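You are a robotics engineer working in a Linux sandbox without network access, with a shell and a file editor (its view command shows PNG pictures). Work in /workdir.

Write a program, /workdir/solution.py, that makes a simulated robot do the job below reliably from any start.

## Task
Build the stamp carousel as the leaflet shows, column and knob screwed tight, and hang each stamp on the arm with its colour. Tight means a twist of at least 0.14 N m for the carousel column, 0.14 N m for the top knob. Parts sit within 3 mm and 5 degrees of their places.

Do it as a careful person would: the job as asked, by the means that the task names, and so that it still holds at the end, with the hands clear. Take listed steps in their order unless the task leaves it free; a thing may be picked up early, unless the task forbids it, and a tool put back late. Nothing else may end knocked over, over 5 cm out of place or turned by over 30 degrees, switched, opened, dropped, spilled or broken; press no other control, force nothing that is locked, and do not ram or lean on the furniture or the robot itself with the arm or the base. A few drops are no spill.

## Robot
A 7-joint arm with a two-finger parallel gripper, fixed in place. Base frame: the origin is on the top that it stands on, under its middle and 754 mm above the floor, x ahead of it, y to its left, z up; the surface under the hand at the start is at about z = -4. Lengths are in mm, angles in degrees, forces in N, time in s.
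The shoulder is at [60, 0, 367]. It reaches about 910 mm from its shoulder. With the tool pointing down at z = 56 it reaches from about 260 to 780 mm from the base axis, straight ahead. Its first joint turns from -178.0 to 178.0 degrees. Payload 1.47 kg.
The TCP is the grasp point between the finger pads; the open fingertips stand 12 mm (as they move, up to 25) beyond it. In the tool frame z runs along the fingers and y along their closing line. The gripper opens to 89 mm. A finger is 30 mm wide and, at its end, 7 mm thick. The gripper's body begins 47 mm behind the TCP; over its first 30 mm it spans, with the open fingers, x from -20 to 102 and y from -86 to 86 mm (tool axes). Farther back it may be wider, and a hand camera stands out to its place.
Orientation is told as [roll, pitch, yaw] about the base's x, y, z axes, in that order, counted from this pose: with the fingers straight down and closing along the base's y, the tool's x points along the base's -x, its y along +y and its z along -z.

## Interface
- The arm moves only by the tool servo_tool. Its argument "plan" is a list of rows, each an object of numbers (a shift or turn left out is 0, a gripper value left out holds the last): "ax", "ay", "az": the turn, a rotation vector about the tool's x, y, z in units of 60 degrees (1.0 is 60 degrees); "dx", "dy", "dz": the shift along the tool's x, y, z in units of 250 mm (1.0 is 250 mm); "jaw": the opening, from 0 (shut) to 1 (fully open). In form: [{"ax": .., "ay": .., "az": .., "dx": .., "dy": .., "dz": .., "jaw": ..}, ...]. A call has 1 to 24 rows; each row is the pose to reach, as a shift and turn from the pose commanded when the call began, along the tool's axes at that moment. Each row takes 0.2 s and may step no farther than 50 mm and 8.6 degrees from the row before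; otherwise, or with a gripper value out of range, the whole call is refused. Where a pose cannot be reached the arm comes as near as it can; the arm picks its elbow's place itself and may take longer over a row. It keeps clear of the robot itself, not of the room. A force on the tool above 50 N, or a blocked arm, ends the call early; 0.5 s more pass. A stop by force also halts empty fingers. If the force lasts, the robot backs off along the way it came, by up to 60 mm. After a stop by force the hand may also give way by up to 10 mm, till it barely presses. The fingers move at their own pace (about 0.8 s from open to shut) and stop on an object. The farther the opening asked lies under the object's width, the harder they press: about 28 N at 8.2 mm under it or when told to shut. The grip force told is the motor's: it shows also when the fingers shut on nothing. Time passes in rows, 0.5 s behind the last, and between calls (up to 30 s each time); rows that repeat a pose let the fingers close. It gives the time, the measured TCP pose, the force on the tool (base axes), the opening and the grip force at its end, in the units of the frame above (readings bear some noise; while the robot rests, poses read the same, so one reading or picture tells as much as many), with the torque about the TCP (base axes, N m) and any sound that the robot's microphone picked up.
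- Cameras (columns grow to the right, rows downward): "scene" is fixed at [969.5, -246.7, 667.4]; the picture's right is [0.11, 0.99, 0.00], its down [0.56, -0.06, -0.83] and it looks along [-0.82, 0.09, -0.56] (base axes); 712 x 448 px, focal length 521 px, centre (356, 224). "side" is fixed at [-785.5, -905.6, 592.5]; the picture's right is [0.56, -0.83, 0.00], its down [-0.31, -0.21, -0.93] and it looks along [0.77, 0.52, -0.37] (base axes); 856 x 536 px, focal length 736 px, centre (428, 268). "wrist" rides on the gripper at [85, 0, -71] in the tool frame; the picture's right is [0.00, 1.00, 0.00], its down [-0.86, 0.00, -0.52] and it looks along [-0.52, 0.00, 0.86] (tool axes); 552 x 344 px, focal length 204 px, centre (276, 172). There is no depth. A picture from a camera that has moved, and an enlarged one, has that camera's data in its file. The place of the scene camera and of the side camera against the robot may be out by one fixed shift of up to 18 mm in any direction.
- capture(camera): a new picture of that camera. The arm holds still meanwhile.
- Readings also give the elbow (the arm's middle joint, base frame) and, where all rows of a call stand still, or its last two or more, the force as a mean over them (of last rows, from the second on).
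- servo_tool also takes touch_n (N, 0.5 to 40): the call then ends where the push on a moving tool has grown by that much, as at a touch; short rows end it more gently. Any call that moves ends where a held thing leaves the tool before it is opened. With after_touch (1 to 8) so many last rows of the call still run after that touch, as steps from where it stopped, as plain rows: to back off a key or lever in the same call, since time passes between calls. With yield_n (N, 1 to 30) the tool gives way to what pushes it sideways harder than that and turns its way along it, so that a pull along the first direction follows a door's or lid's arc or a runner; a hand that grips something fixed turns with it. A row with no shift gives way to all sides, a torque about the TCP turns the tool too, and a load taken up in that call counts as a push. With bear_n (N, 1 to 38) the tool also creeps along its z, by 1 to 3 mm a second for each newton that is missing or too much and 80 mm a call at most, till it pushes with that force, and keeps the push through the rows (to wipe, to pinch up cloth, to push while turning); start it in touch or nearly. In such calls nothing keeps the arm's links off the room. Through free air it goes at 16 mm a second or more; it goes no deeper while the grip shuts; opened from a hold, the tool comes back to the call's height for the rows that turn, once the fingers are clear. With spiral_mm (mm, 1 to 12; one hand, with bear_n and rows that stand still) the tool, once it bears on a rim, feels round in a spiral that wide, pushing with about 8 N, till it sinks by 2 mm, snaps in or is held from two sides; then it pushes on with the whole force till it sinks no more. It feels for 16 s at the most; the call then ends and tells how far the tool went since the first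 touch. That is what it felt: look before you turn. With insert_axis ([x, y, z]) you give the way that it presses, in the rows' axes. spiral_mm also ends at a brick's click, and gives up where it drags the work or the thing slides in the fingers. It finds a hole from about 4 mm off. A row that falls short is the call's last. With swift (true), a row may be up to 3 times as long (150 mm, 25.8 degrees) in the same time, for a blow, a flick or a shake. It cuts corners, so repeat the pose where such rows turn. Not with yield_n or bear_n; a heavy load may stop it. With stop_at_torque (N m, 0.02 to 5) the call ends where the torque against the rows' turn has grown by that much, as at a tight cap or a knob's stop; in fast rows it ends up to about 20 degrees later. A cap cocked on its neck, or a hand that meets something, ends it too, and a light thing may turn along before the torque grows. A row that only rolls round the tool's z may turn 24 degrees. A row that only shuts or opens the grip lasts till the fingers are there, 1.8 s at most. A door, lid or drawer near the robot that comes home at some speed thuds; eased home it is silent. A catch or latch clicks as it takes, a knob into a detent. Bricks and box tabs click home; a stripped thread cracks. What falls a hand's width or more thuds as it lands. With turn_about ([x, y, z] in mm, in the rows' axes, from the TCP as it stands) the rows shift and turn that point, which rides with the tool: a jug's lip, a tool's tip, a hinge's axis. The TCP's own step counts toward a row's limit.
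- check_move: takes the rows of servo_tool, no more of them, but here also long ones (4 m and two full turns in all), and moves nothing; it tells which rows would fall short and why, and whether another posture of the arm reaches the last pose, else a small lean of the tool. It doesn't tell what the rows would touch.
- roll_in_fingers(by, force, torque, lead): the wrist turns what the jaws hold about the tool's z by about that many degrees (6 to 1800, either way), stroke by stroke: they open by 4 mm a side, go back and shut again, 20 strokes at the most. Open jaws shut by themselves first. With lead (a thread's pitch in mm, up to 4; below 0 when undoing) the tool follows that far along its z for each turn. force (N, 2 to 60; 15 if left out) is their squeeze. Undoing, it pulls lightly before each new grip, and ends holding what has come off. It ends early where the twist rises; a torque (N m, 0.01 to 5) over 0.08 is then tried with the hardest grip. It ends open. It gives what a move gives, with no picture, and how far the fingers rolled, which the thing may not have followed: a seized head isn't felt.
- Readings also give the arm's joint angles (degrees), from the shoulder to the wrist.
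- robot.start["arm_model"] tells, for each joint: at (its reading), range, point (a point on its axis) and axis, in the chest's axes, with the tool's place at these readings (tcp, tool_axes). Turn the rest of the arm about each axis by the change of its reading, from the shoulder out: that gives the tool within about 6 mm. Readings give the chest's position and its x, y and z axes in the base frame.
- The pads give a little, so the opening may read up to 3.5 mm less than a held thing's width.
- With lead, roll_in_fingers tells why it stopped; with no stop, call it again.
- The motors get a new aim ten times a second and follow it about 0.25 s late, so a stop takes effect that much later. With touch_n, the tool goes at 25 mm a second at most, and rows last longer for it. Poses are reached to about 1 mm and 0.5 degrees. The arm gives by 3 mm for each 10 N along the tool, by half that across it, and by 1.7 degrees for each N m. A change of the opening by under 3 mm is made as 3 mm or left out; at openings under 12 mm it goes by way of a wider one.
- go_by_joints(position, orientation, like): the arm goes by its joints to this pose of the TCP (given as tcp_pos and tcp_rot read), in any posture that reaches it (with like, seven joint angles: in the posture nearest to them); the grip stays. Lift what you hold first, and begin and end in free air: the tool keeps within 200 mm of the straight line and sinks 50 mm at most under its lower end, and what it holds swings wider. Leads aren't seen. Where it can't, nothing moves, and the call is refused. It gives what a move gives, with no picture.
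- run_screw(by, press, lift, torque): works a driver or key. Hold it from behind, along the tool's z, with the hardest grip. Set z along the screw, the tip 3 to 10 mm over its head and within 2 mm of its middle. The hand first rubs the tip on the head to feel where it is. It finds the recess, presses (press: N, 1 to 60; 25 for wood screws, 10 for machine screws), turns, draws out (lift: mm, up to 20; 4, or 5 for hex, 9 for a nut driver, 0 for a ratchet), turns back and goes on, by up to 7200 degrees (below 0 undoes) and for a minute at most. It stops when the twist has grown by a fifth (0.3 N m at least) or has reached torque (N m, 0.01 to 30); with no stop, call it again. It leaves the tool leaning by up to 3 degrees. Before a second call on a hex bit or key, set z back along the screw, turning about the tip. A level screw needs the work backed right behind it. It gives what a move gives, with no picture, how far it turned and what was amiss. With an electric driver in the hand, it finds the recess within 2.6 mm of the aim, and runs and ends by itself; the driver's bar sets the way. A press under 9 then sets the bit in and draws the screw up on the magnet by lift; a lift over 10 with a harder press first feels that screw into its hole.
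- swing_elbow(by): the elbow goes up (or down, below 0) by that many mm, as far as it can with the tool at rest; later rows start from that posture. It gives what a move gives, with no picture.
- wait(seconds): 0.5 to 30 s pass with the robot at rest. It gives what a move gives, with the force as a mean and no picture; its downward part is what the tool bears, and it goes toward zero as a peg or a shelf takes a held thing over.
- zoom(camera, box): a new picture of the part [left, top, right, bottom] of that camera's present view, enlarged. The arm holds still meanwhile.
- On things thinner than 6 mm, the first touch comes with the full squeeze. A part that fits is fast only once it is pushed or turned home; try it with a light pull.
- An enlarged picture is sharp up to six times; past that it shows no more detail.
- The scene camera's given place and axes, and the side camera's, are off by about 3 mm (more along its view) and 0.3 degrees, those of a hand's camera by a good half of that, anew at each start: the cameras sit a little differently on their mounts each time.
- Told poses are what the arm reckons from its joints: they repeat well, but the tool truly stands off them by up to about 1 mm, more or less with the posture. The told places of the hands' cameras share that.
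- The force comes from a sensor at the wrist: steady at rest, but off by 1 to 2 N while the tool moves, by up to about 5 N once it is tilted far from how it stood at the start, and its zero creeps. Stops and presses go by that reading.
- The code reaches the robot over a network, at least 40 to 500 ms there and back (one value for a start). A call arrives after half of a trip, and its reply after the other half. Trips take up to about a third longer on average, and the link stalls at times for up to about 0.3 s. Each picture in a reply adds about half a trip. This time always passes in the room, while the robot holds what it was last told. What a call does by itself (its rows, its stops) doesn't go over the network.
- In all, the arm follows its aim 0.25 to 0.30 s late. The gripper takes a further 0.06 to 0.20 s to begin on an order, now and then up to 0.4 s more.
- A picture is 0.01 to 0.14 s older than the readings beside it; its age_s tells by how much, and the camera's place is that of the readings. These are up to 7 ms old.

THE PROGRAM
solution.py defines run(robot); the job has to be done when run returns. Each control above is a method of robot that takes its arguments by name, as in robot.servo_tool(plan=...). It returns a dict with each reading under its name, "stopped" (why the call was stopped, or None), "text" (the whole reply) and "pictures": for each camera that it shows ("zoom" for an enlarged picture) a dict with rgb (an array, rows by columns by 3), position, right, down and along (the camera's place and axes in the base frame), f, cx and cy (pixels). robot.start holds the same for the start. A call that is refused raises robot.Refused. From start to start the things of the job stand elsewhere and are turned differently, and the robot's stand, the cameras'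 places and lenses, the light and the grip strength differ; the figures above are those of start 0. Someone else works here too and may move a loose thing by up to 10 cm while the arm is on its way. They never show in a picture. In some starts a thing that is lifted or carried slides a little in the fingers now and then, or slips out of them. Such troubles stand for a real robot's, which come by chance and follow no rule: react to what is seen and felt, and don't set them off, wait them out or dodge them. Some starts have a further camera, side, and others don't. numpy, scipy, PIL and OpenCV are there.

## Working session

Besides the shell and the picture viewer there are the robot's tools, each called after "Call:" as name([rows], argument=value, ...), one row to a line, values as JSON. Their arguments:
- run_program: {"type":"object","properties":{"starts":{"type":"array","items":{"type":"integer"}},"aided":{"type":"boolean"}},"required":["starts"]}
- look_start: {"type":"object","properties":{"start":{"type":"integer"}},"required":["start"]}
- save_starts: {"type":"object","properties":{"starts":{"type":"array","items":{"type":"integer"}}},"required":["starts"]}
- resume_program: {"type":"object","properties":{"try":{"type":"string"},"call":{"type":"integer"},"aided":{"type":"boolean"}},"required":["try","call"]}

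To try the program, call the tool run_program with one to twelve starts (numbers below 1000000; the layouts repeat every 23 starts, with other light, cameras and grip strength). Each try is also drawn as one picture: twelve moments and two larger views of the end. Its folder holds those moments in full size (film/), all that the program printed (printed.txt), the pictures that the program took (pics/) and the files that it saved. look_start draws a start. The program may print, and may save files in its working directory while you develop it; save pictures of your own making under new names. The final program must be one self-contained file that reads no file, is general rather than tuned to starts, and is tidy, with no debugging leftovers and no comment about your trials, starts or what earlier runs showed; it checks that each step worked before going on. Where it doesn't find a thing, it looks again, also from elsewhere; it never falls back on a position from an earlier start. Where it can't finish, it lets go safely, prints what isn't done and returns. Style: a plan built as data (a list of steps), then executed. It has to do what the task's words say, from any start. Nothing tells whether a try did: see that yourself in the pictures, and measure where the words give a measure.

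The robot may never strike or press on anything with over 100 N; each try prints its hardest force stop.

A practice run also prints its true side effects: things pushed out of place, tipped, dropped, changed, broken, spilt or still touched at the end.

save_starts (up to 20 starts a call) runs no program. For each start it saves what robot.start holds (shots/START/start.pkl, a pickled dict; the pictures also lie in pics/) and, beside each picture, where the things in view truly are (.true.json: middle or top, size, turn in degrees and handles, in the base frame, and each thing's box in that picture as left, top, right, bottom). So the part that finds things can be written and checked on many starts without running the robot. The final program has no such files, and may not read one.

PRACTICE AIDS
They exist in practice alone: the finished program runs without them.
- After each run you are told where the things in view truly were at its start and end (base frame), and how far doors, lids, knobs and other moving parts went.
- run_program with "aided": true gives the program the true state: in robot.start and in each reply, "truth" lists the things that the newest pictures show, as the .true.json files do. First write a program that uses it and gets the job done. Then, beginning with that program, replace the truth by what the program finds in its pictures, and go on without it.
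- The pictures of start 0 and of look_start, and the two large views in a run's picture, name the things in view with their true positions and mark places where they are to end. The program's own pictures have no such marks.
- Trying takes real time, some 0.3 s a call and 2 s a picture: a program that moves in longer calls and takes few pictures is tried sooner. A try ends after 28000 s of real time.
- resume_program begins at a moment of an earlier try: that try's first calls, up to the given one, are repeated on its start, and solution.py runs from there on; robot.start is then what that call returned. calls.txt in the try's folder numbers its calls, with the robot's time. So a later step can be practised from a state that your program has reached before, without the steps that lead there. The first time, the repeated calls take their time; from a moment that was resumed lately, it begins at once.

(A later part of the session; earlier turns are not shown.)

```bash
cd /workdir; cat src/40_view.py
```

```text
# ---------------------------------------------------------------- pictures

# Colours as logarithms of their red, green and blue against those of the desk.
COLOURS = {"red": (0.0, -0.92, -0.9), "blue": (-0.95, -0.52, 0.06), "green": (-0.92, -0.25, -0.72),
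           "yellow": (0.24, 0.08, -1.01), "orange": (0.27, -0.29, -0.9), "purple": (-0.35, -0.63, 0.0),
           "teal": (-1.09, -0.24, -0.15), "white": (0.26, 0.32, 0.34)}


def darker(tones):
    return -tones.max(-1) / 3


def more_vivid(tones):
    return np.ptp(tones, axis=-1) / 2


def warmer(tones):
    return (tones[..., 0] - tones[..., 2]) / 2


def camera_pose(picture):
    axes = np.c_[picture["right"], picture["down"], picture["along"]]
    return pose_at(picture["position"], turn_of(axes))


def sample(image, pixels):
    """The image's values at the pixels; zero outside of it."""
    form = pixels.shape[:-1] + image.shape[2:]
    if not pixels.size:
        return np.zeros(form)
    return cv2.remap(image, pixels.reshape(len(pixels), -1, 2).astype(np.float32), None, cv2.INTER_LINEAR).reshape(form)


def colour_distance(seen, name):
    """How far a colour lies from a named one, whatever its brightness."""
    seen, named = seen - np.mean(seen), COLOURS[name] - np.mean(COLOURS[name])
    return norm(seen / max(norm(seen), 0.35) - named / max(norm(named), 0.35))


@dataclass
class Sighting:
    """Where a shape fits a picture, the share of its outline that shows, and the edges found."""

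    pose: np.ndarray
    quality: float = 0
    points: np.ndarray = None
    pixels: np.ndarray = None
    normals: np.ndarray = None
    hits: int = 0
    view: object = None

    def misses(self, pose):
        """How far from the edges, in pixels, the outline runs with the shape at that pose."""
        return np.sum((self.view.pixels(carry(pose, self.points)) - self.pixels) * self.normals, -1)

    def keep_height(self, expected, slack=0):
        """One picture tells distance poorly: slides the shape along the line of sight to the height expected."""
        middle = self.points.mean(0)
        ray, rise = carry(self.pose, middle) - self.view.eye, carry(expected - self.pose, middle)[2]
        self.pose = shifted(self.pose, ray / ray[2] * (rise - np.clip(rise, -slack, slack)))


class View:
    """One picture of the hand camera."""

    def __init__(self, picture, tool, mount, hand):
        self.tool, self.camera = tool, tool @ mount
        self.focal, self.centre = picture["f"], np.array([picture["cx"], picture["cy"]]) - 0.5
        self.image = picture["rgb"].astype(np.float32)
        self.free = np.zeros(self.image.shape[:2], np.float32)
        self.free[3:-3, 3:-3] = 1
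        for box in hand:
            corners = self.pixels(carry(self.tool, grid(*box.T)))
            cv2.fillConvexPoly(self.free, cv2.convexHull(corners.round().astype(np.int32)), 0)

    @property
    def eye(self):
        return self.camera[:3, 3]

    def pixels(self, points):
        local = carry(inv(self.camera), points)
        return self.centre + self.focal * local[..., :2] / np.maximum(local[..., 2:], 1)

    def scale(self, point):
        """Pixels to a millimetre at that point."""
        return self.focal / max(carry(inv(self.camera), point)[2], 1)

    def shows(self, points, others=()):
        """Which points are in the picture and not behind the hand, the robot's plate or the other parts."""
        seen = sample(self.free, self.pixels(points)) > 0.99
        walls = np.sort((PLATE[:, None] - points) / (self.eye - points + 1e-9), axis=0)
        seen &= np.maximum(walls[0].max(1), 0) > walls[1].min(1)
        for part in others:
            local = inv(part.pose)
            seen &= ~part.shape.hides(carry(local, points), carry(local, self.eye), margin=1)
        return seen

    def slopes(self, blur):
        """The picture's gradient, as products xx, xy and yy summed over the colours."""
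        smooth = cv2.GaussianBlur(self.image, (0, 0), blur)
        x, y = cv2.Sobel(smooth, -1, 1, 0, scale=blur / 8), cv2.Sobel(smooth, -1, 0, 1, scale=blur / 8)
        return np.dstack([np.mean(product, 2) * self.free for product in (x * x, x * y, y * y)])

    def edges(self, shape, pose, others, pitch):
        """The visible outline: points in the shape's frame, their pixels, and normals in the picture."""
        points, directions = shape.outline(carry(inv(pose), self.eye), pitch)
        seen = self.shows(carry(pose, points), others)
        pixels = self.pixels(carry(pose, points[seen]))
        along = unit(self.pixels(carry(pose, (points + 0.1 * directions)[seen])) - pixels)
        return points[seen], pixels, along[:, ::-1] * (1, -1), seen.mean()

    @staticmethod
    def across(slopes, normals):
        """Squared gradient along the normals, and how much it looks like an edge there (-1 to 1)."""
        x, y = normals.T
        square = np.sum(slopes * np.c_[x * x, 2 * x * y, y * y][:, None], 2)
        total = slopes[..., 0] + slopes[..., 2]
        return np.maximum(square, 0), (2 * square - total) / (total + 12)

    def match(self, shape, poses, shifts, others=(), pitch=1):
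        """The one of the poses, moved by one of the shifts, whose outline shows best."""
        blur = 0.8 * max(1, pitch * self.scale(carry(poses[0], shape.middle)))
        slopes, best, best_score = self.slopes(blur), poses[len(poses) // 2], 0
        for pose in poses:
            points, _, normals, share = self.edges(shape, pose, others, 4)
            if share > 0.3:
                pixels = self.pixels(carry(pose, points)[:, None] + shifts)
                scores = self.across(sample(slopes, pixels), normals)[1].mean(0) * len(points) ** 0.3
                if scores.max() > best_score:
                    best, best_score = shifted(pose, shifts[scores.argmax()]), scores.max()
        return best

    def fit(self, shape, pose, play, others=(), frame=None):
        """Draws the outline onto the picture's edges.

        play tells how far the shape is apt to be off, along and about the axes of the frame.
        """
        frame = pose_at(carry(pose, shape.middle)) if frame is None else frame
        scale, slopes = self.scale(carry(pose, shape.middle)), self.slopes(1)
        tolerance = np.hypot(0.5, 0.25 * scale)

        def moved(steps):
            return frame @ pose_at((steps * play)[..., :3], (steps * play)[..., 3:]) @ inv(frame) @ pose

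        step = np.zeros(6)
        for reach in (2.5, 1.8, 1.2, 0.8, 0.8):
            points, pixels, normals, share = self.edges(shape, moved(step), others, 2)
            if share < 0.2:
                return Sighting(pose)
            offsets = span(reach * scale + 1.5, 0.5)
            square, likeness = self.across(sample(slopes, pixels[:, None] + offsets[:, None] * normals[:, None]), normals)
            low, mid, high = np.sqrt(square[:, :-2]), np.sqrt(square[:, 1:-1]), np.sqrt(square[:, 2:])
            merit = (mid >= low) * (mid > high) * (likeness[:, 1:-1] > 0.2) * mid ** 0.5
            pick = np.arange(len(points)), np.argmax(merit * np.exp(-(offsets[1:-1] / offsets[-1]) ** 2), 1)
            found = merit[pick] > 0
            peak = offsets[1:-1][pick[1]] + 0.25 * (high - low)[pick] / np.maximum(2 * mid - low - high, 1e-6)[pick]
            pixels += peak[:, None] * normals
            sighting = Sighting(pose, 0, points[found], pixels[found], normals[found], view=self)
            for _ in range(4):
                misses = sighting.misses(moved(step + np.r_[np.zeros((1, 6)), np.eye(6)] / 100)) / tolerance
                jacobian, weights = (misses[1:] - misses[0]) * 100, 0.25 / (1 + (0.8 * misses[0] / reach) ** 2)
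                step -= np.linalg.solve(jacobian * weights @ jacobian.T + np.eye(6), jacobian @ (weights * misses[0]) + step)
        sighting.pose = moved(step)
        sighting.hits = np.sum(abs(sighting.misses(sighting.pose)) < 2 * tolerance)
        sighting.quality = sighting.hits / len(points)
        return sighting

    def locate(self, shape, pose, play, others=(), frame=None):
        """Seeks the shape within three times its play of the pose, and fits it there."""
        frame = pose_at(carry(pose, shape.middle)) if frame is None else frame
        reach = 3 * play * (play >= 2) * (1, 1, 1, 1, 1, bool(shape.seat))
        shifts = grid(span(reach[0], 1), span(reach[1], 1), span(reach[2], 3 if reach[1] else 1)) @ frame[:3, :3].T
        turns = grid(*(span(angle, min(3, 150 / shape.height)) for angle in reach[3:]))
        rough = self.match(shape, frame @ pose_at(turn=turns) @ inv(frame) @ pose, shifts, others)
        near, far = (self.fit(shape, start, play, others, frame) for start in (pose, rough))
        return far if far.quality > near.quality + 0.05 and far.hits > near.hits else near

    @cached_property
    def tones(self):
        return np.log(self.image + 12)

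    def tones_at(self, points, others=()):
        return sample(self.tones, self.pixels(points))[self.shows(points, others)]

    @cached_property
    def desk_tone(self):
        tones = self.tones[self.free > 0]
        return np.median(tones[tones.min(1) >= np.quantile(tones.min(1), 0.6)], 0)

    def spots(self, sign, level):
        """Places on the desk where the picture has a patch of that kind, the plainest first."""
        pitch = sign.outer / 6.4
        across = span(560, pitch)
        places = np.dstack(np.broadcast_arrays(self.eye[0] + across[:, None], self.eye[1] + across, level + sign.height))
        plan = sample(self.tones, np.clip(self.pixels(places), 0, np.array(self.free.shape[::-1]) - 1))
        plan = cv2.GaussianBlur(plan, (0, 0), 0.5)
        inner, outer = (np.array([np.roll(plan, step[:2].round().astype(int), (0, 1))
                                  for step in circle(radius / pitch, 0, np.arange(0, 360, 30))])
                        for radius in (sign.inner, sign.outer))
        light = outer.mean(-1) > self.desk_tone.mean() - 1.1
        score = np.quantile(sign.contrast(inner - outer) * light, 1 - sign.share, axis=0)
        peaks = (score == cv2.dilate(score, np.ones((7, 7)))) & (score > 0.06)
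        spots = places[peaks][np.argsort(-score[peaks])]
        return spots[self.shows(spots)]


class Camera:
    """Takes the hand camera's pictures."""

    def __init__(self, arm):
        self.arm, self.first = arm, arm.reading["pictures"]["wrist"]
        self.told_mount = self.mount = inv(arm.pose) @ camera_pose(self.first)

    def preview(self):
        """The geometry of the picture that would be taken now."""
        return View(self.first, self.arm.pose, self.mount, finger_boxes(self.arm.gap))

    def view(self, points=None, masked=True):
        """A new picture, enlarged round the points if they are given."""
        if points is None:
            picture = self.arm.robot.capture(camera="wrist")["pictures"]["wrist"]
        else:
            size, pixels = np.array(self.first["rgb"].shape[1::-1]), self.preview().pixels(points.reshape(-1, 3))
            low, high = np.clip([pixels.min(0) - 8, pixels.max(0) + 8], 0, size)
            half = size * max(np.max((high - low) / size), 1 / 6) / 2
            middle = np.clip((low + high) / 2, half, size - half)
            box = np.r_[middle - half, middle + half].round().astype(int).tolist()
            picture = self.arm.robot.zoom(camera="wrist", box=box)["pictures"]["zoom"]
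        hand = finger_boxes(self.arm.gap) if masked else ()
        return View(picture, camera_pose(picture) @ inv(self.told_mount), self.mount, hand)

    def calibrate(self):
        """Finds how the camera sits on its mount from the fully open fingers; tells whether they showed."""
        view = self.view(carry(self.arm.pose, grid((-18, 20), (-56, 56), (-24, 16))), masked=False)
        sighting = view.locate(OpenFingers(), view.tool, np.array([3, 3, 3, 0.1, 0.1, 0.1]), frame=view.camera)
        if sighting.quality > 0.65:
            self.mount = inv(sighting.pose) @ view.camera
        return sighting.quality > 0.65
```

```bash
cd /workdir; cat src/50_scene.py
```

```text
# ---------------------------------------------------------------- finding the parts

# How far a part is apt to be off along and about x, y and z.
STANDING = np.array([3, 3, 0.5, 0.25, 0.25, 3])
UPRIGHT = np.array([3, 3, 4, 0.25, 0.25, 3])
ANY_WAY = np.array([3, 3, 2, 4, 4, 4])
ON_COLUMN = np.array([2, 2, 0.5, 1.5, 1.5, 15])
IN_FINGERS = np.array([3, 0.4, 4, 0.5, 6, 1.5])
SLID_IN_FINGERS = np.array([5, 0.4, 6, 0.5, 17, 2])

FOUND, SURE, STILL_THERE = 0.66, 0.78, 0.5  # shares of an outline that have to show


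@dataclass(frozen=True)
class Sign:
    """A kind of patch in a wide picture, and the shapes that may stand within reach of it."""

    contrast: object  # of an inner against an outer circle
    height: float
    inner: float
    outer: float
    share: float      # of the way round that has the contrast
    reach: float
    shapes: tuple
    floor: float = 0


SIGNS = (Sign(darker, 10, 45, 96, 0.8, 30, (FOOT,)),
         Sign(more_vivid, 35, 8, 24, 0.8, 32, (LARGE_STAMP, SMALL_STAMP)),
         Sign(darker, 14, 8, 26, 0.7, 11, (LARGE_WHEEL, SMALL_WHEEL)),
         Sign(warmer, 12, 17, 56, 0.65, 135, (COLUMN,), BOARD_SIZE[2]),
         Sign(warmer, 12, 17, 56, 0.65, 110, (SPACER,), BOARD_SIZE[2]),
         Sign(darker, 13, 10, 21, 0.9, 14, (KNOB,)))


class Scene:
    """What is known of the parts' places, and the looking that keeps it true."""

    def __init__(self, camera):
        self.camera = camera
        self.parts = {name: Part(name, shape) for name, shape in SHAPES.items()}
        self.foot = self.parts["foot"]
        self.yaws = {}  # of the wheels on the column
        self.board = np.zeros((0, 3))

    @property
    def level(self):
        """The height of the desk."""
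        return -4.0 if self.foot.pose is None else self.foot.pose[2, 3]

    def known(self, but=None):
        return [part for part in self.parts.values()
                if part.quality and part is not but and (self.foot.quality or not part.mounted)]

    def place_of(self, name):
        """Where a part belongs on the carousel as it stands."""
        if name in STACK:
            return raised(self.foot.pose, STACK[name]) @ spin(self.yaws.get(name, 0))
        wheel, angle = FORKS[name]
        return self.place_of(wheel) @ spin(angle) @ pose_at((SHAPES[wheel].seat, 0, ARM_THICKNESS - STAMP_HANGS_AT))

    def move_carousel(self, position):
        """Takes over the foot's place; its height counts only while it stands bare."""
        rise = 0 if self.parts["column"].mounted else position[2] - self.level
        self.foot.pose = pose_at((*position[:2], self.level + rise))
        for part in self.parts.values():
            if part.quality and part is not self.foot:
                part.pose = self.place_of(part.name) if part.mounted else raised(part.pose, rise)

    def lose(self, part):
        """Marks a part as missing, to be sought first on the desk under its last place."""
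        part.pose, part.quality, part.mounted = pose_at((*part.middle[:2], self.level)), 0, False

    def note_board(self):
        """The spacer's peg is in the middle of the board, and the column's lies along it."""
        spacer, column = self.parts["spacer"].middle, self.parts["column"].middle
        length, width, height = BOARD_SIZE
        board = pose_at((*spacer[:2], self.level), bearing(column - spacer) * UP)
        self.board = carry(board, np.r_[grid(span(length / 2, 7.5), span(width / 2, 7.5), [height]),
                                        grid(span(60, 60), [0], height + np.linspace(0, PEG_HEIGHT, 3))])

    def settle(self, part):
        """Lifts a part that was taken to rest on the desk onto the board, if it lies over that."""
        if norm((self.board - part.middle)[:, :2], axis=1).min(initial=np.inf) < 6:
            part.pose = raised(part.pose, max(0, self.board[0, 2] - part.cloud[:, 2].min()))

    def in_view(self, part, share=0.65):
        return self.camera.preview().edges(part.shape, part.pose, self.known(part), 4)[3] > share

    def sight(self, part, play=None, frame=None):
        """Looks at a part where it is thought to be."""
        if play is None:
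            play = UPRIGHT if tilt_of(part.pose) < 5 else ANY_WAY
        view, others = self.camera.view(part.cloud[:, None] + sideways(1) * max(8, 2 * play[4])), self.known(part)
        sighting = view.locate(part.shape, part.pose, play, others, frame)
        if part.shape.seat:
            sighting.pose = sighting.pose @ spin(self.colour_turn(view, part.name, sighting.pose, others) or 0)
        return sighting

    def measure(self, part):
        """Takes over where a part is if it shows near its last place; tells whether it did."""
        sighting = self.sight(part)
        if sighting.quality < STILL_THERE:
            return False
        if part.mounted:
            sighting.keep_height(self.place_of(part.name), slack=3)
        if part is self.foot:
            self.move_carousel(sighting.pose[:3, 3])
        else:
            part.pose = sighting.pose
        return True

    def measure_carousel(self, by, slack=0):
        """Takes over where the carousel stands from a look at one of its parts; tells whether it showed.

        A shift of less than slack is put down to the look itself.
        """
        sighting = self.sight(by, ON_COLUMN if by.shape.seat else STANDING)
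        P('GAUGE', by.name, slack, '%.2f' % sighting.quality, (sighting.pose - by.pose)[:2, 3], '%.1f' % wrapped(yaw_of(sighting.pose) - yaw_of(by.pose))) if slack else 0  #DEV
        if sighting.quality < STILL_THERE:
            return False
        marks = circle(by.shape.seat, 0 if by.shape.seat else by.shape.height, np.arange(0, 360, 90))
        seen, expected = carry(sighting.pose, marks), carry(by.pose, marks)
        if norm((seen - expected)[:, :2], axis=1).max() > slack:
            for wheel in ARM_COLOURS if by.shape.seat else ():
                if wheel == by.name or not self.parts[wheel].mounted:
                    self.yaws[wheel] = yaw_of(sighting.pose)
            self.move_carousel(seen.mean(0))
        return True

    def confirm_carousel(self):
        """A last look at the carousel before a part goes on; tells whether it is there, as far as can be seen."""
        if not self.parts["column"].mounted:
            return self.measure(self.foot)
        gauge = [self.foot, *(self.parts[wheel] for wheel in ARM_COLOURS if self.parts[wheel].mounted)][-1]
        return not self.in_view(gauge, 0.35) or self.measure_carousel(gauge, slack=4)

    def review(self, point, but=None):
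        """Checks the loose parts round a point and seeks those that are gone; tells whether all were there."""
        gone = False
        for part in self.known(but):
            if not part.mounted and norm((part.middle - point)[:2]) < 230 and self.in_view(part):
                sighting = self.sight(part)
                if sighting.quality < STILL_THERE or norm((sighting.pose - part.pose)[:2, 3]) > 8:
                    gone, part.quality = True, 0
        if gone:
            self.glance()
        return not gone

    @staticmethod
    def colour_turn(view, name, pose, others):
        """The turn that puts a wheel's x axis on its first colour; None if its strips don't tell."""
        shape, colours = SHAPES[name], ARM_COLOURS[name]
        strip, others = grid(np.linspace(16, shape.seat - 16, 6), (-2, 0, 2), [4.5]), [Part(name, shape, pose), *others]
        tones = [view.tones_at(carry(pose @ spin(90 * k), strip), others) for k in range(4)]
        seen = {k: np.median(tone, 0) - view.desk_tone for k, tone in enumerate(tones) if len(tone) > 5}
        misfits = np.array([sum(colour_distance(tone, colours[(k - first) % 4]) for k, tone in seen.items())
                            for first in range(4)])
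        return 90 * misfits.argmin() if np.diff(np.sort(misfits))[0] > 1 else None

    @staticmethod
    def stamp_name(view, shape, pose, others):
        head = shape.cloud[shape.cloud[:, 2] > 51] * (0.8, 0.8, 1)
        tones = view.tones_at(carry(pose, head), others) - view.desk_tone
        if len(tones) < len(head) / 2:
            return None
        tone = np.median(tones[more_vivid(tones) >= np.median(more_vivid(tones))], 0)
        return min((name for name in FORKS if SHAPES[name] is shape),
                   key=lambda name: colour_distance(tone, name.split()[0]))

    def glance(self, thorough=False):
        """Looks for the missing parts where they were last seen and at the patches of one wide picture."""
        wide = self.camera.view()
        for sign in SIGNS:
            parts = [part for part in self.parts.values() if part.shape in sign.shapes and not part.quality]
            spots = [part.middle for part in parts if part.pose is not None and self.in_view(part)]
            looks = 8 if thorough else 4
            for spot in [*spots, *wide.spots(sign, self.level)] if parts else ():
                taken = any(norm(wide.pixels(part.cloud) - wide.pixels(spot), axis=1).min() < 7 * wide.scale(spot)
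                            for part in self.known())
                if not taken and norm((spot - wide.eye)[:2]) < (560 if thorough else 450):
                    looks -= not self.examine(sign, np.r_[spot[:2], self.level + sign.floor], thorough)
                if not looks or all(part.quality for part in parts):
                    break

    def examine(self, sign, spot, thorough):
        """Tries the sign's shapes on an enlarged picture of the spot; tells whether one was there."""
        width = sign.reach + max(shape.radius for shape in sign.shapes) + 20 * thorough
        view = self.camera.view(spot + grid((-width, width), (-width, width), (0, sign.shapes[0].height)))
        pitch, others = 1 + sign.reach // 100, self.known()
        shifts = sideways(sign.reach, pitch)
        for part in others:
            shifts = shifts[norm((spot + shifts - part.middle)[:, :2], axis=1) > 21]
        trials = [(shape, (0,)) for shape in sign.shapes]
        trials += [(shape, shape.tilts) for shape in sign.shapes if shape.tilts and (thorough or shape is KNOB)]
        best, best_shape = Sighting(None, FOUND), None
        for shape, tilts in trials if len(shifts) else ():
            if best.quality > SURE and any(tilts):
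                break
            rough = view.match(shape, shifted(shape.stances(tilts), spot), shifts, others, pitch)
            sighting = view.fit(shape, rough, ANY_WAY if any(tilts) or thorough else UPRIGHT, others)
            if sighting.quality > best.quality and view.edges(shape, sighting.pose, others, 4)[3] > 0.7:
                best, best_shape = sighting, shape
                if shape is not FOOT:
                    best.keep_height(rough)
        return best_shape is not None and self.enter(view, best_shape, best, others)

    def enter(self, view, shape, sighting, others):
        name, turn = next(name for name in SHAPES if SHAPES[name] is shape), 0
        if name in FORKS:
            name = self.stamp_name(view, shape, sighting.pose, others)
        elif shape.seat:
            turn = self.colour_turn(view, name, sighting.pose, others)
        part = self.parts.get(name)
        if part is None or turn is None or part.mounted or part.quality > sighting.quality:
            return False
        if part is self.foot:
            self.move_carousel(sighting.pose[:3, 3])
        else:
            part.pose = sighting.pose @ spin(turn)
        part.quality = sighting.quality
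        return True
```

```bash
cd /workdir; cat src/60_planner.py
```

```text
# ---------------------------------------------------------------- choosing grips and routes

CRUISE = 315.0        # over the desk: the lowest point of hand and load on the way from place to place
LOOKOUT_HEIGHT = 440.0
RISES = (255, 110)    # the same where they leave the vertical over a place
CARRY_HEIGHTS = (90, 135, 255)  # the same for a load that goes straight to the carousel
LEANS = (0, 10, -10, 20, -20, 30, -30, 35, -35, 40, -40, 45, -45, -50, -55)
SWIVELS = (0, 25, -25, 50, -50, 75, -75)
OPENING = 14.0        # how much wider than a part the fingers open
FIRST_TURN = 100.0    # that starts a thread
STROKE = 175.0        # of the wrist between two grips on a thread


def holds_for(shape, lean):
    """Poses of the tool in the frame of the part that it grips, from all round."""
    headings = np.arange(0, 360, 90 if shape.seat else 15)
    shift = shape.grip_shift * np.clip(lean / 35, -1, 1)
    return pose_at(shape.grip_height * UP) @ hand_axes(headings, lean) @ pose_at((-shift, 0, -fingertip(shape.width)))


def holds_for_fallen(shape, pose, leans):
    """The same for a part that has fallen over: the fingers' lowest corner reaches just under its axis."""
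    headings = bearing(-pose[:3, 2]) + np.arange(0, 360, 180 if tilt_of(pose) < 150 else 30)
    headings, leans = grid(headings, leans).T
    corner = np.outer(np.clip(leans / 20, -1, 1), (15, 0, 0)) + fingertip(shape.width) * UP
    under_axis = carry(pose, shape.handle * UP) - (shape.width / 2 - 4.5) * UP
    return inv(pose) @ shifted(hand_axes(headings, leans), under_axis) @ pose_at(-corner)


def way_in(name):
    """The poses by which a part comes to its place, in the frame of that place."""
    if name in FORKS:
        outside = 21 + SHAPES[name].radius
        return pose_at([(outside, 0, 16), (0, 0, 16), (0, 0, 12)])
    if name in THREAD_LENGTH:
        turns = spin(np.linspace(0, -FIRST_TURN, 4)[[0, 0, 1, 2, 3]])
        return shifted(turns, np.outer(THREAD_LENGTH[name] + np.array([12, 0, 0, 0, 0]), UP))
    return pose_at([(0, 0, COLUMN_TOP - STACK[name] + 10), (0, 0, 0)])


def way_down(grips):
    """The tool's poses by which open fingers come down to these grips."""
    closing = grips[..., :3, 1]
    return np.stack([shifted(grips, 60 * unit(UP - closing * closing[..., 2:])), grips], -3)


def way_up(part, grips):
    """The tool's poses by which a part is lifted; one that lies under the robot's plate is first drawn out."""
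    points, aside = part.cloud[:, :2], np.zeros(3)
    depths = np.c_[points - PLATE[0, :2], PLATE[1, :2] - points] + 12
    depths = depths[depths.min(1) > 0].max(0, initial=0)
    if not depths.any():
        return way_down(grips)[..., :1, :, :]
    aside[depths.argmin() % 2] = depths.min() * np.sign(depths.argmin() - 1.5)
    return shifted(grips[..., None, :, :], [22 * UP, 22 * UP + aside, 60 * UP + aside])


@dataclass
class Route:
    """The tool's poses from high over a place down to the work and up again."""

    cost: float = np.inf
    hold: np.ndarray = None
    poses: np.ndarray = None
    joints: np.ndarray = None  # at the first pose
    shortcut: tuple = ()       # the tool's poses on a low way that stands in for the first two


def cheapest(routes):
    return min(routes, key=lambda route: route.cost, default=Route())


def cheap(routes):
    """The few routes that are about as good as the best."""
    routes = sorted(routes, key=lambda route: route.cost)
    return [route for route in routes[:4] if route.cost < routes[0].cost + 3]


class Planner:
    def __init__(self, start, scene):
        self.chain, self.scene = Chain(start), scene
        self.axis = self.chain.shoulder * (1, 1, 0)
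        self.bounds = self.homes = None
        self.shunned = []  # postures from which the present step has failed
        plate = np.concatenate([grid(np.linspace(*PLATE[:, 0], across), np.linspace(*PLATE[:, 1], along), PLATE[1:, 2])
                                for across, along in ((5, 70), (60, 5))])
        trunk = self.axis + circle(70, np.arange(110, 440, 20)[:, None], np.arange(0, 360, 15)).reshape(-1, 3)
        self.body = np.r_[plate, trunk]

    def start_afresh(self):
        self.shunned, self.chain.daring = [], 0

    def note_bounds(self):
        """The room is known to be free over the ground that the parts and the robot stand on."""
        ground = np.concatenate([self.body, *(part.cloud for part in self.scene.known())])
        self.bounds = ConvexHull(ground[:, :2]).equations
        self.homes = np.array([part.middle for part in self.scene.known() if part.shape.seat or part.name in FORKS])

    def lookout(self, azimuth, radius, lean):
        """A high pose to look from."""
        pose = shifted(hand_axes(azimuth, lean), self.axis + circle(radius, LOOKOUT_HEIGHT, azimuth))
        return self.postures(pose[None, None])[0]

    def lookouts_over(self, point):
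        way = (point - self.axis)[:2]
        routes = [self.lookout(np.clip(bearing(way) + aside, -135, 105), np.clip(norm(way), 380, 540), -20)
                  for aside in (0, 22, -22, 45, -45)]
        return [route for route in routes if np.isfinite(route.cost)]

    def lookouts(self, parts):
        """Where to look for the parts from, and whether to look thoroughly there."""
        for part in parts:
            if part.pose is not None and not part.quality:
                yield from zip(self.lookouts_over(part.middle), (False, True, True))
        for azimuth in range(-105, 71, 35):
            yield self.lookout(azimuth, 430, -30), False
        for azimuth in range(88, -130, -35):
            yield self.lookout(azimuth, 530, -30), True
        for azimuth in range(-130, 106, 39):
            yield self.lookout(azimuth, 380, -12), True

    def postures(self, paths, carousel=None, joints=None):
        """For each path the arm's least awkward way to follow it, starting from joints if they are given."""
        if not len(paths):
            return []
        if joints is None:
            goals = np.repeat(paths, len(SWIVELS), 0)
            first, worst = self.chain.solve(goals[:, 0], swivel=np.tile(SWIVELS, len(paths)))
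        else:
            goals, first, worst = paths, np.tile(joints, (len(paths), 1)), np.zeros(len(paths))
        joints = first.copy()
        for k in range(1, goals.shape[1]):
            left = np.isfinite(worst)
            if left.any():
                joints[left], cost = self.chain.advance(goals[left, k], joints[left])
                worst[left] = np.maximum(worst[left], cost + self.forearm_crowding(joints[left], carousel))
        for joints in self.shunned:
            alike = abs(first - joints) < (20, 20, 20, 20, 30, 30, 40)
            worst += 2 * alike[:, :6].all(1) + 2 * alike.all(1)
        picks = worst.reshape(len(paths), -1).argmin(1) + np.arange(0, len(goals), len(goals) // len(paths))
        return [Route(worst[k], None, goals[k], first[k]) for k in picks]

    def cost_from(self, joints, route):
        """How awkward a route is from another posture than its own."""
        return self.postures(route.poses[None], self.obstacles(())[0], joints)[0].cost

    def obstacles(self, but, ahead=()):
        """Points on all but the parts named: on the carousel, with the parts in ahead on it, and on the rest."""
        carousel, rest = [np.zeros((0, 3))], [self.body]
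        for part in self.scene.known():
            cloud = carry(self.scene.place_of(part.name), part.shape.cloud) if part.name in ahead else part.cloud
            if part.name not in but:
                (carousel if part.mounted or part.name in ("foot", *ahead) else rest).append(cloud)
        return np.concatenate(carousel), np.concatenate(rest)

    @staticmethod
    def clearance(poses, boxes, points, limit=20):
        """For each row of poses how near the boxes that ride on them come to the points."""
        nearest = np.full(len(poses), float(limit))
        low, high = boxes[:, 0].min(0) - limit, boxes[:, 1].max(0) + limit
        for k, row in enumerate(poses):
            swept = carry(row, grid(*np.c_[low, high])).reshape(-1, 3)
            local = carry(inv(row), points[np.all((points > swept.min(0)) & (points < swept.max(0)), 1)])
            local = local[np.all((local > low) & (local < high), -1)][:, None]
            nearest[k] = norm(local - np.clip(local, boxes[:, 0], boxes[:, 1]), axis=-1).min(initial=limit)
        return nearest

    def overreach(self, points):
        """Grows as points lie out over unknown ground, low enough to meet something there."""
        heights = points[..., 2] - self.scene.level
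        beyond = np.max(points[..., :2] @ self.bounds[:, :2].T + self.bounds[:, 2], -1) - 15 - 0.15 * heights
        return np.maximum(beyond, 0) * (heights < 290) / 15

    def forearm_crowding(self, joints, carousel):
        """Grows as the forearm comes near the carousel or reaches out over unknown ground."""
        elbow, wrist = self.chain.forward(joints)[1][:, 3:5].swapaxes(0, 1)
        room = (length_to_segment(carousel[::4, None], elbow, wrist).min(0, initial=999) - 65) / 30
        overreach = self.overreach(np.linspace(elbow, wrist, 5) - 35 * UP).max(0)
        return np.where(room > 0, 4 * np.clip(1 - room, 0, 1) ** 2 + overreach, np.inf)

    def crowding(self, part, holds, paths, obstacles):
        """The same for the hand and its load, which meets the carousel in the middle of its path."""
        if not len(paths):
            return np.zeros(0)
        steps = np.linspace(0, 1, 7)[1:, None, None]
        tools = (paths[:, :-1, None] + steps * np.diff(paths, axis=1)[:, :, None]).reshape(len(paths), -1, 4, 4)
        loads, shape, (carousel, rest) = tools @ inv(holds)[:, None], part.shape, obstacles
        boxes = np.r_[hand_boxes(shape.width + OPENING), finger_boxes(shape.width)[::4]]
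        corners = carry(tools, np.concatenate([grid(*box.T) for box in boxes]))
        hand = self.clearance(tools, boxes, np.r_[carousel, rest, self.scene.board])
        load = np.minimum(self.clearance(loads, shape.boxes, rest),
                          self.clearance(np.r_["1", loads[:, :6], loads[:, -6:]], shape.boxes, carousel))
        cost = 8 * (1 - hand / 20) ** 4 + 12 * (1 - load / 20) ** 6 + self.overreach(corners).max((1, 2))
        return np.where((hand > 1.5) & (corners[..., 2].min((1, 2)) > self.scene.level + 1.5), cost, np.inf)

    def routes(self, part, holds, works, ahead=(), moving=()):
        """A route for each hold, given the tool's poses at the work."""
        obstacles, routes = self.obstacles((part.name, *moving), ahead), [Route() for _ in holds]
        floor = self.scene.level + np.maximum(holds[:, 2, 3], 30)
        for toll, rise in enumerate(RISES):
            above = works[:, [0, -1]].copy()
            above[..., 2, 3] = np.maximum(above[..., 2, 3] + 20, (floor + rise)[:, None])
            outward = (carry(above, (0, 0, -200)) - self.axis) * (1, 1, 0)
            top = shifted(above, unit(outward) * np.clip(norm(outward, axis=-1, keepdims=True), 380, 530) - outward)
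            top[..., 2, 3] = (floor + CRUISE)[:, None]
            paths = np.concatenate([top[:, :1], above[:, :1], works, above[:, 1:], top[:, 1:]], 1)
            left = np.flatnonzero((tilt_of(works[:, 0]) > 110) & [route.cost > 4 for route in routes])
            costs = self.crowding(part, holds[left], paths[left], obstacles) + 1.5 * toll
            left, costs = left[np.isfinite(costs)], costs[np.isfinite(costs)]
            for k, cost, route in zip(left, costs, self.postures(paths[left], obstacles[0])):
                routes[k] = cheapest([routes[k], Route(route.cost + cost, holds[k], route.poses, route.joints)])
        return routes

    def to_grip(self, part, holds, ahead=()):
        grips = part.pose @ holds
        return self.routes(part, holds, np.concatenate([way_down(grips), way_up(part, grips)], 1), ahead)

    def to_place(self, part, holds, ahead=()):
        return self.routes(part, holds, self.scene.place_of(part.name) @ way_in(part.name) @ holds[:, None], ahead)

    def with_shortcuts(self, part, leads, routes, joints=None):
        """The routes with shortcuts, straight and as low as can be, that go on from the tool's ways in leads."""
        (carousel, rest), best = self.obstacles([part.name]), [Route() for _ in routes]
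        holds, works = np.array([route.hold for route in routes]), np.array([route.poses[2:] for route in routes])
        for toll, height in enumerate(CARRY_HEIGHTS if routes else ()):
            ends = np.stack([leads[:, -1], works[:, 0]], 1)
            ends[..., 2, 3] = np.maximum(works[:, 0, 2, 3], self.scene.level + holds[:, 2, 3] + height)[:, None]
            shortcuts = np.array([between(start, end, np.linspace(0, 1, 7)) for start, end in ends])
            left = np.flatnonzero([short.cost > route.cost + 4 for short, route in zip(best, routes)])
            paths = np.concatenate([leads[:, -1:], shortcuts, works[:, :1]], 1)[left]
            costs = self.crowding(part, holds[left], paths, (carousel[:0], np.r_[carousel, rest])) + toll
            left, costs = left[costs < 8], costs[costs < 8]
            paths = np.concatenate([leads, shortcuts, works], 1)[left]
            for k, cost, way in zip(left, costs, self.postures(paths, carousel, joints)):
                short = Route(routes[k].cost + way.cost + cost, holds[k], routes[k].poses, way.joints, (*shortcuts[k],))
                best[k] = cheapest([best[k], short])
        return best

    def to_deliver(self, part, hold):
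        """The routes by which a part in the fingers goes to its place; a round one may arrive turned any way."""
        return self.to_place(part, spin([0] if part.shape.seat else np.arange(0, 360, 15)) @ hold)

    def to_carry(self, part, hold, tool, joints):
        """The best of them that has a shortcut from this pose and posture."""
        routes = cheap(self.to_deliver(part, hold))
        return cheapest(self.with_shortcuts(part, np.tile(tool, (len(routes), 1, 1, 1)), routes, joints))

    def to_fetch_for_shortcut(self, part, route):
        """Of the grips with the lean of a route, the one from which the part has the best shortcut."""
        holds = spin(np.arange(0, 360, 90 if part.shape.seat else 15)) @ route.hold
        takes, places = self.to_grip(part, holds), self.to_place(part, holds)
        pairs = zip(takes, places) if part.shape.seat else itertools.product(takes, cheap(places))
        pairs = [(take, place) for take, place in pairs if take.cost + place.cost < route.cost + 3]
        leads = np.array([take.poses[:-2] for take, _ in pairs])
        onward = self.with_shortcuts(part, leads, [place for _, place in pairs])
        best = cheapest(Route(take.cost + way.cost, take.hold, take.poses, way.joints)
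                        for (take, _), way in zip(pairs, onward))
        return best if np.isfinite(best.cost) else route

    def over_leans(self, part, routes_for):
        """The best of the routes that holds of any lean have, upright ones first."""
        best = Route()
        for lean in LEANS:
            toll = abs(lean) / 12
            if best.cost < toll + 2.5:
                break
            route = cheapest(routes_for(holds_for(part.shape, lean)))
            route.cost += toll
            best = cheapest([best, route])
        return best

    def to_take(self, part):
        """The best route to a grip that brings a part to its place, or else nearer to that."""
        if tilt_of(part.pose) < 60:
            route = self.to_fetch(part)
            return self.to_fetch_for_shortcut(part, route) if np.isfinite(route.cost) else self.to_shift(part)
        holds = holds_for_fallen(part.shape, part.pose, span(55, 5))
        routes = self.to_grip(part, holds)
        for route, slant in zip(routes, tilt_of(holds @ FINGERS_DOWN)):
            route.cost += max(slant, 45) / 3
        return cheapest(routes)

    def to_set_down(self, part, hold):
        """The best route to put a load where a part has stood: upright, or else ready to be stood up."""
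        shape, around = part.shape, np.concatenate([*self.obstacles([part.name]), self.scene.board])
        homes = self.homes * (1, 1, 0) + self.scene.level * UP
        options = [(np.eye(4), [hold])]
        if shape.tilts:
            lying = shape.stances([min(shape.tilts, key=lambda tilt: abs(tilt - 90))])[0]
            options += [(lying, [spin(-bearing(hold[:3, 2])) @ hold, holds_for_fallen(shape, lying, [-42])[0]])]
        for stance, holds in options:
            rests = shifted(spin(np.arange(0, 360, 20)) @ stance, homes[:, None]).reshape(-1, 4, 4)
            rests = rests[self.clearance(rests[:, None], shape.boxes, around) > 10]
            visits = [self.routes(part, np.tile(hold, (len(rests), 1, 1)), way_down(rests @ hold)) for hold in holds]
            costs = np.sum([[route.cost for route in routes] for routes in visits], 0)
            if np.isfinite(costs).any():
                return visits[0][costs.argmin()]
        return Route()

    def to_fetch(self, part, ahead=()):
        """The best route to a grip with which the part also goes to its place."""
        def routes_for(holds):
            onward = np.array([route.cost for route in self.to_place(part, holds, ahead)])
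            if np.isinf(onward.min()):
                return [Route()]
            routes = self.to_grip(part, holds, ahead)
            for route, cost in zip(routes, onward):
                route.cost += cost if part.shape.seat else onward.min()
            return routes
        return self.over_leans(part, routes_for)

    def to_shift(self, part):
        """The best route to any grip on a part; a hanging stamp is taken above its fork."""
        rise = STAMP_HANGS_AT + 7 - part.shape.grip_height if part.mounted else 0
        return self.over_leans(part, lambda holds: self.to_grip(part, raised(holds, rise)))

    def to_turn(self, part):
        """The best route to turn a part on its thread, at a height that suits the whole thread."""
        holds = holds_for(part.shape, 0)
        if part.shape is COLUMN:
            holds[:, 2, 3] = COLUMN.height + THREAD_LENGTH["column"] + 2 - PALM
        else:
            holds = raised(holds, -2)
        grips = self.scene.place_of(part.name) @ holds
        strokes = grips[:, None] @ spin(np.linspace(0, STROKE, 7)[1:])
        return cheapest(self.routes(part, holds, np.concatenate([way_down(grips), strokes], 1)))

    def to_push_round(self, wheel, angle):
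        """The best route to turn a wheel with the open fingers astride one of its forks."""
        stamps = [name for name in FORKS if FORKS[name][0] == wheel.name]
        stamp, axis = self.scene.parts[stamps[0]], self.scene.foot.pose
        play = np.degrees((wheel.shape.width + OPENING - FORK_WIDTH) / 2 / (wheel.shape.seat + 2))
        turns = axis @ spin(np.linspace(0, angle + np.copysign(play, angle), 7)[1:]) @ inv(axis)
        places = np.array([self.scene.place_of(name) for name in stamps])

        def routes_for(holds):
            holds = np.tile(raised(holds[::len(holds) // 2], -7), (len(places), 1, 1))
            grips = np.repeat(places, 2, 0) @ holds
            works = np.concatenate([way_down(grips), turns @ grips[:, None]], 1)
            return self.routes(stamp, holds, works, moving=(wheel.name, *stamps))
        return self.over_leans(stamp, routes_for)

    def turn_to_hang(self, stamp):
        """How far a stamp's wheel has to turn to bring its fork within easy reach."""
        scene, wheel, costs = self.scene, self.scene.parts[FORKS[stamp.name][0]], {}
        yaw, mounted = scene.yaws[wheel.name], [part.name for part in scene.known() if part.mounted]
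        for angle in (0, 45, -45, -90, 90):
            toll = 1 + self.to_push_round(wheel, angle).cost / 4 if angle else 0
            scene.yaws[wheel.name] = yaw + angle
            costs[angle] = toll + self.over_leans(stamp, lambda holds: self.to_place(stamp, holds, mounted)).cost
            scene.yaws[wheel.name] = yaw
            if costs[angle] < 7:
                break
        return min(costs, key=costs.get)

    def choose_yaw(self):
        """Turns the wheels' places so that no arm points at the robot and the wheels are easiest to bring there."""
        scene, costs = self.scene, {}
        for yaw in bearing(scene.foot.middle - self.axis) + np.arange(45, 360, 90):
            scene.yaws = dict.fromkeys(ARM_COLOURS, yaw)
            costs[yaw] = sum(min(self.to_fetch(scene.parts[wheel], ORDER[:ORDER.index(wheel)]).cost, 99)
                             for wheel in ARM_COLOURS)
        scene.yaws = dict.fromkeys(ARM_COLOURS, min(costs, key=costs.get))
```

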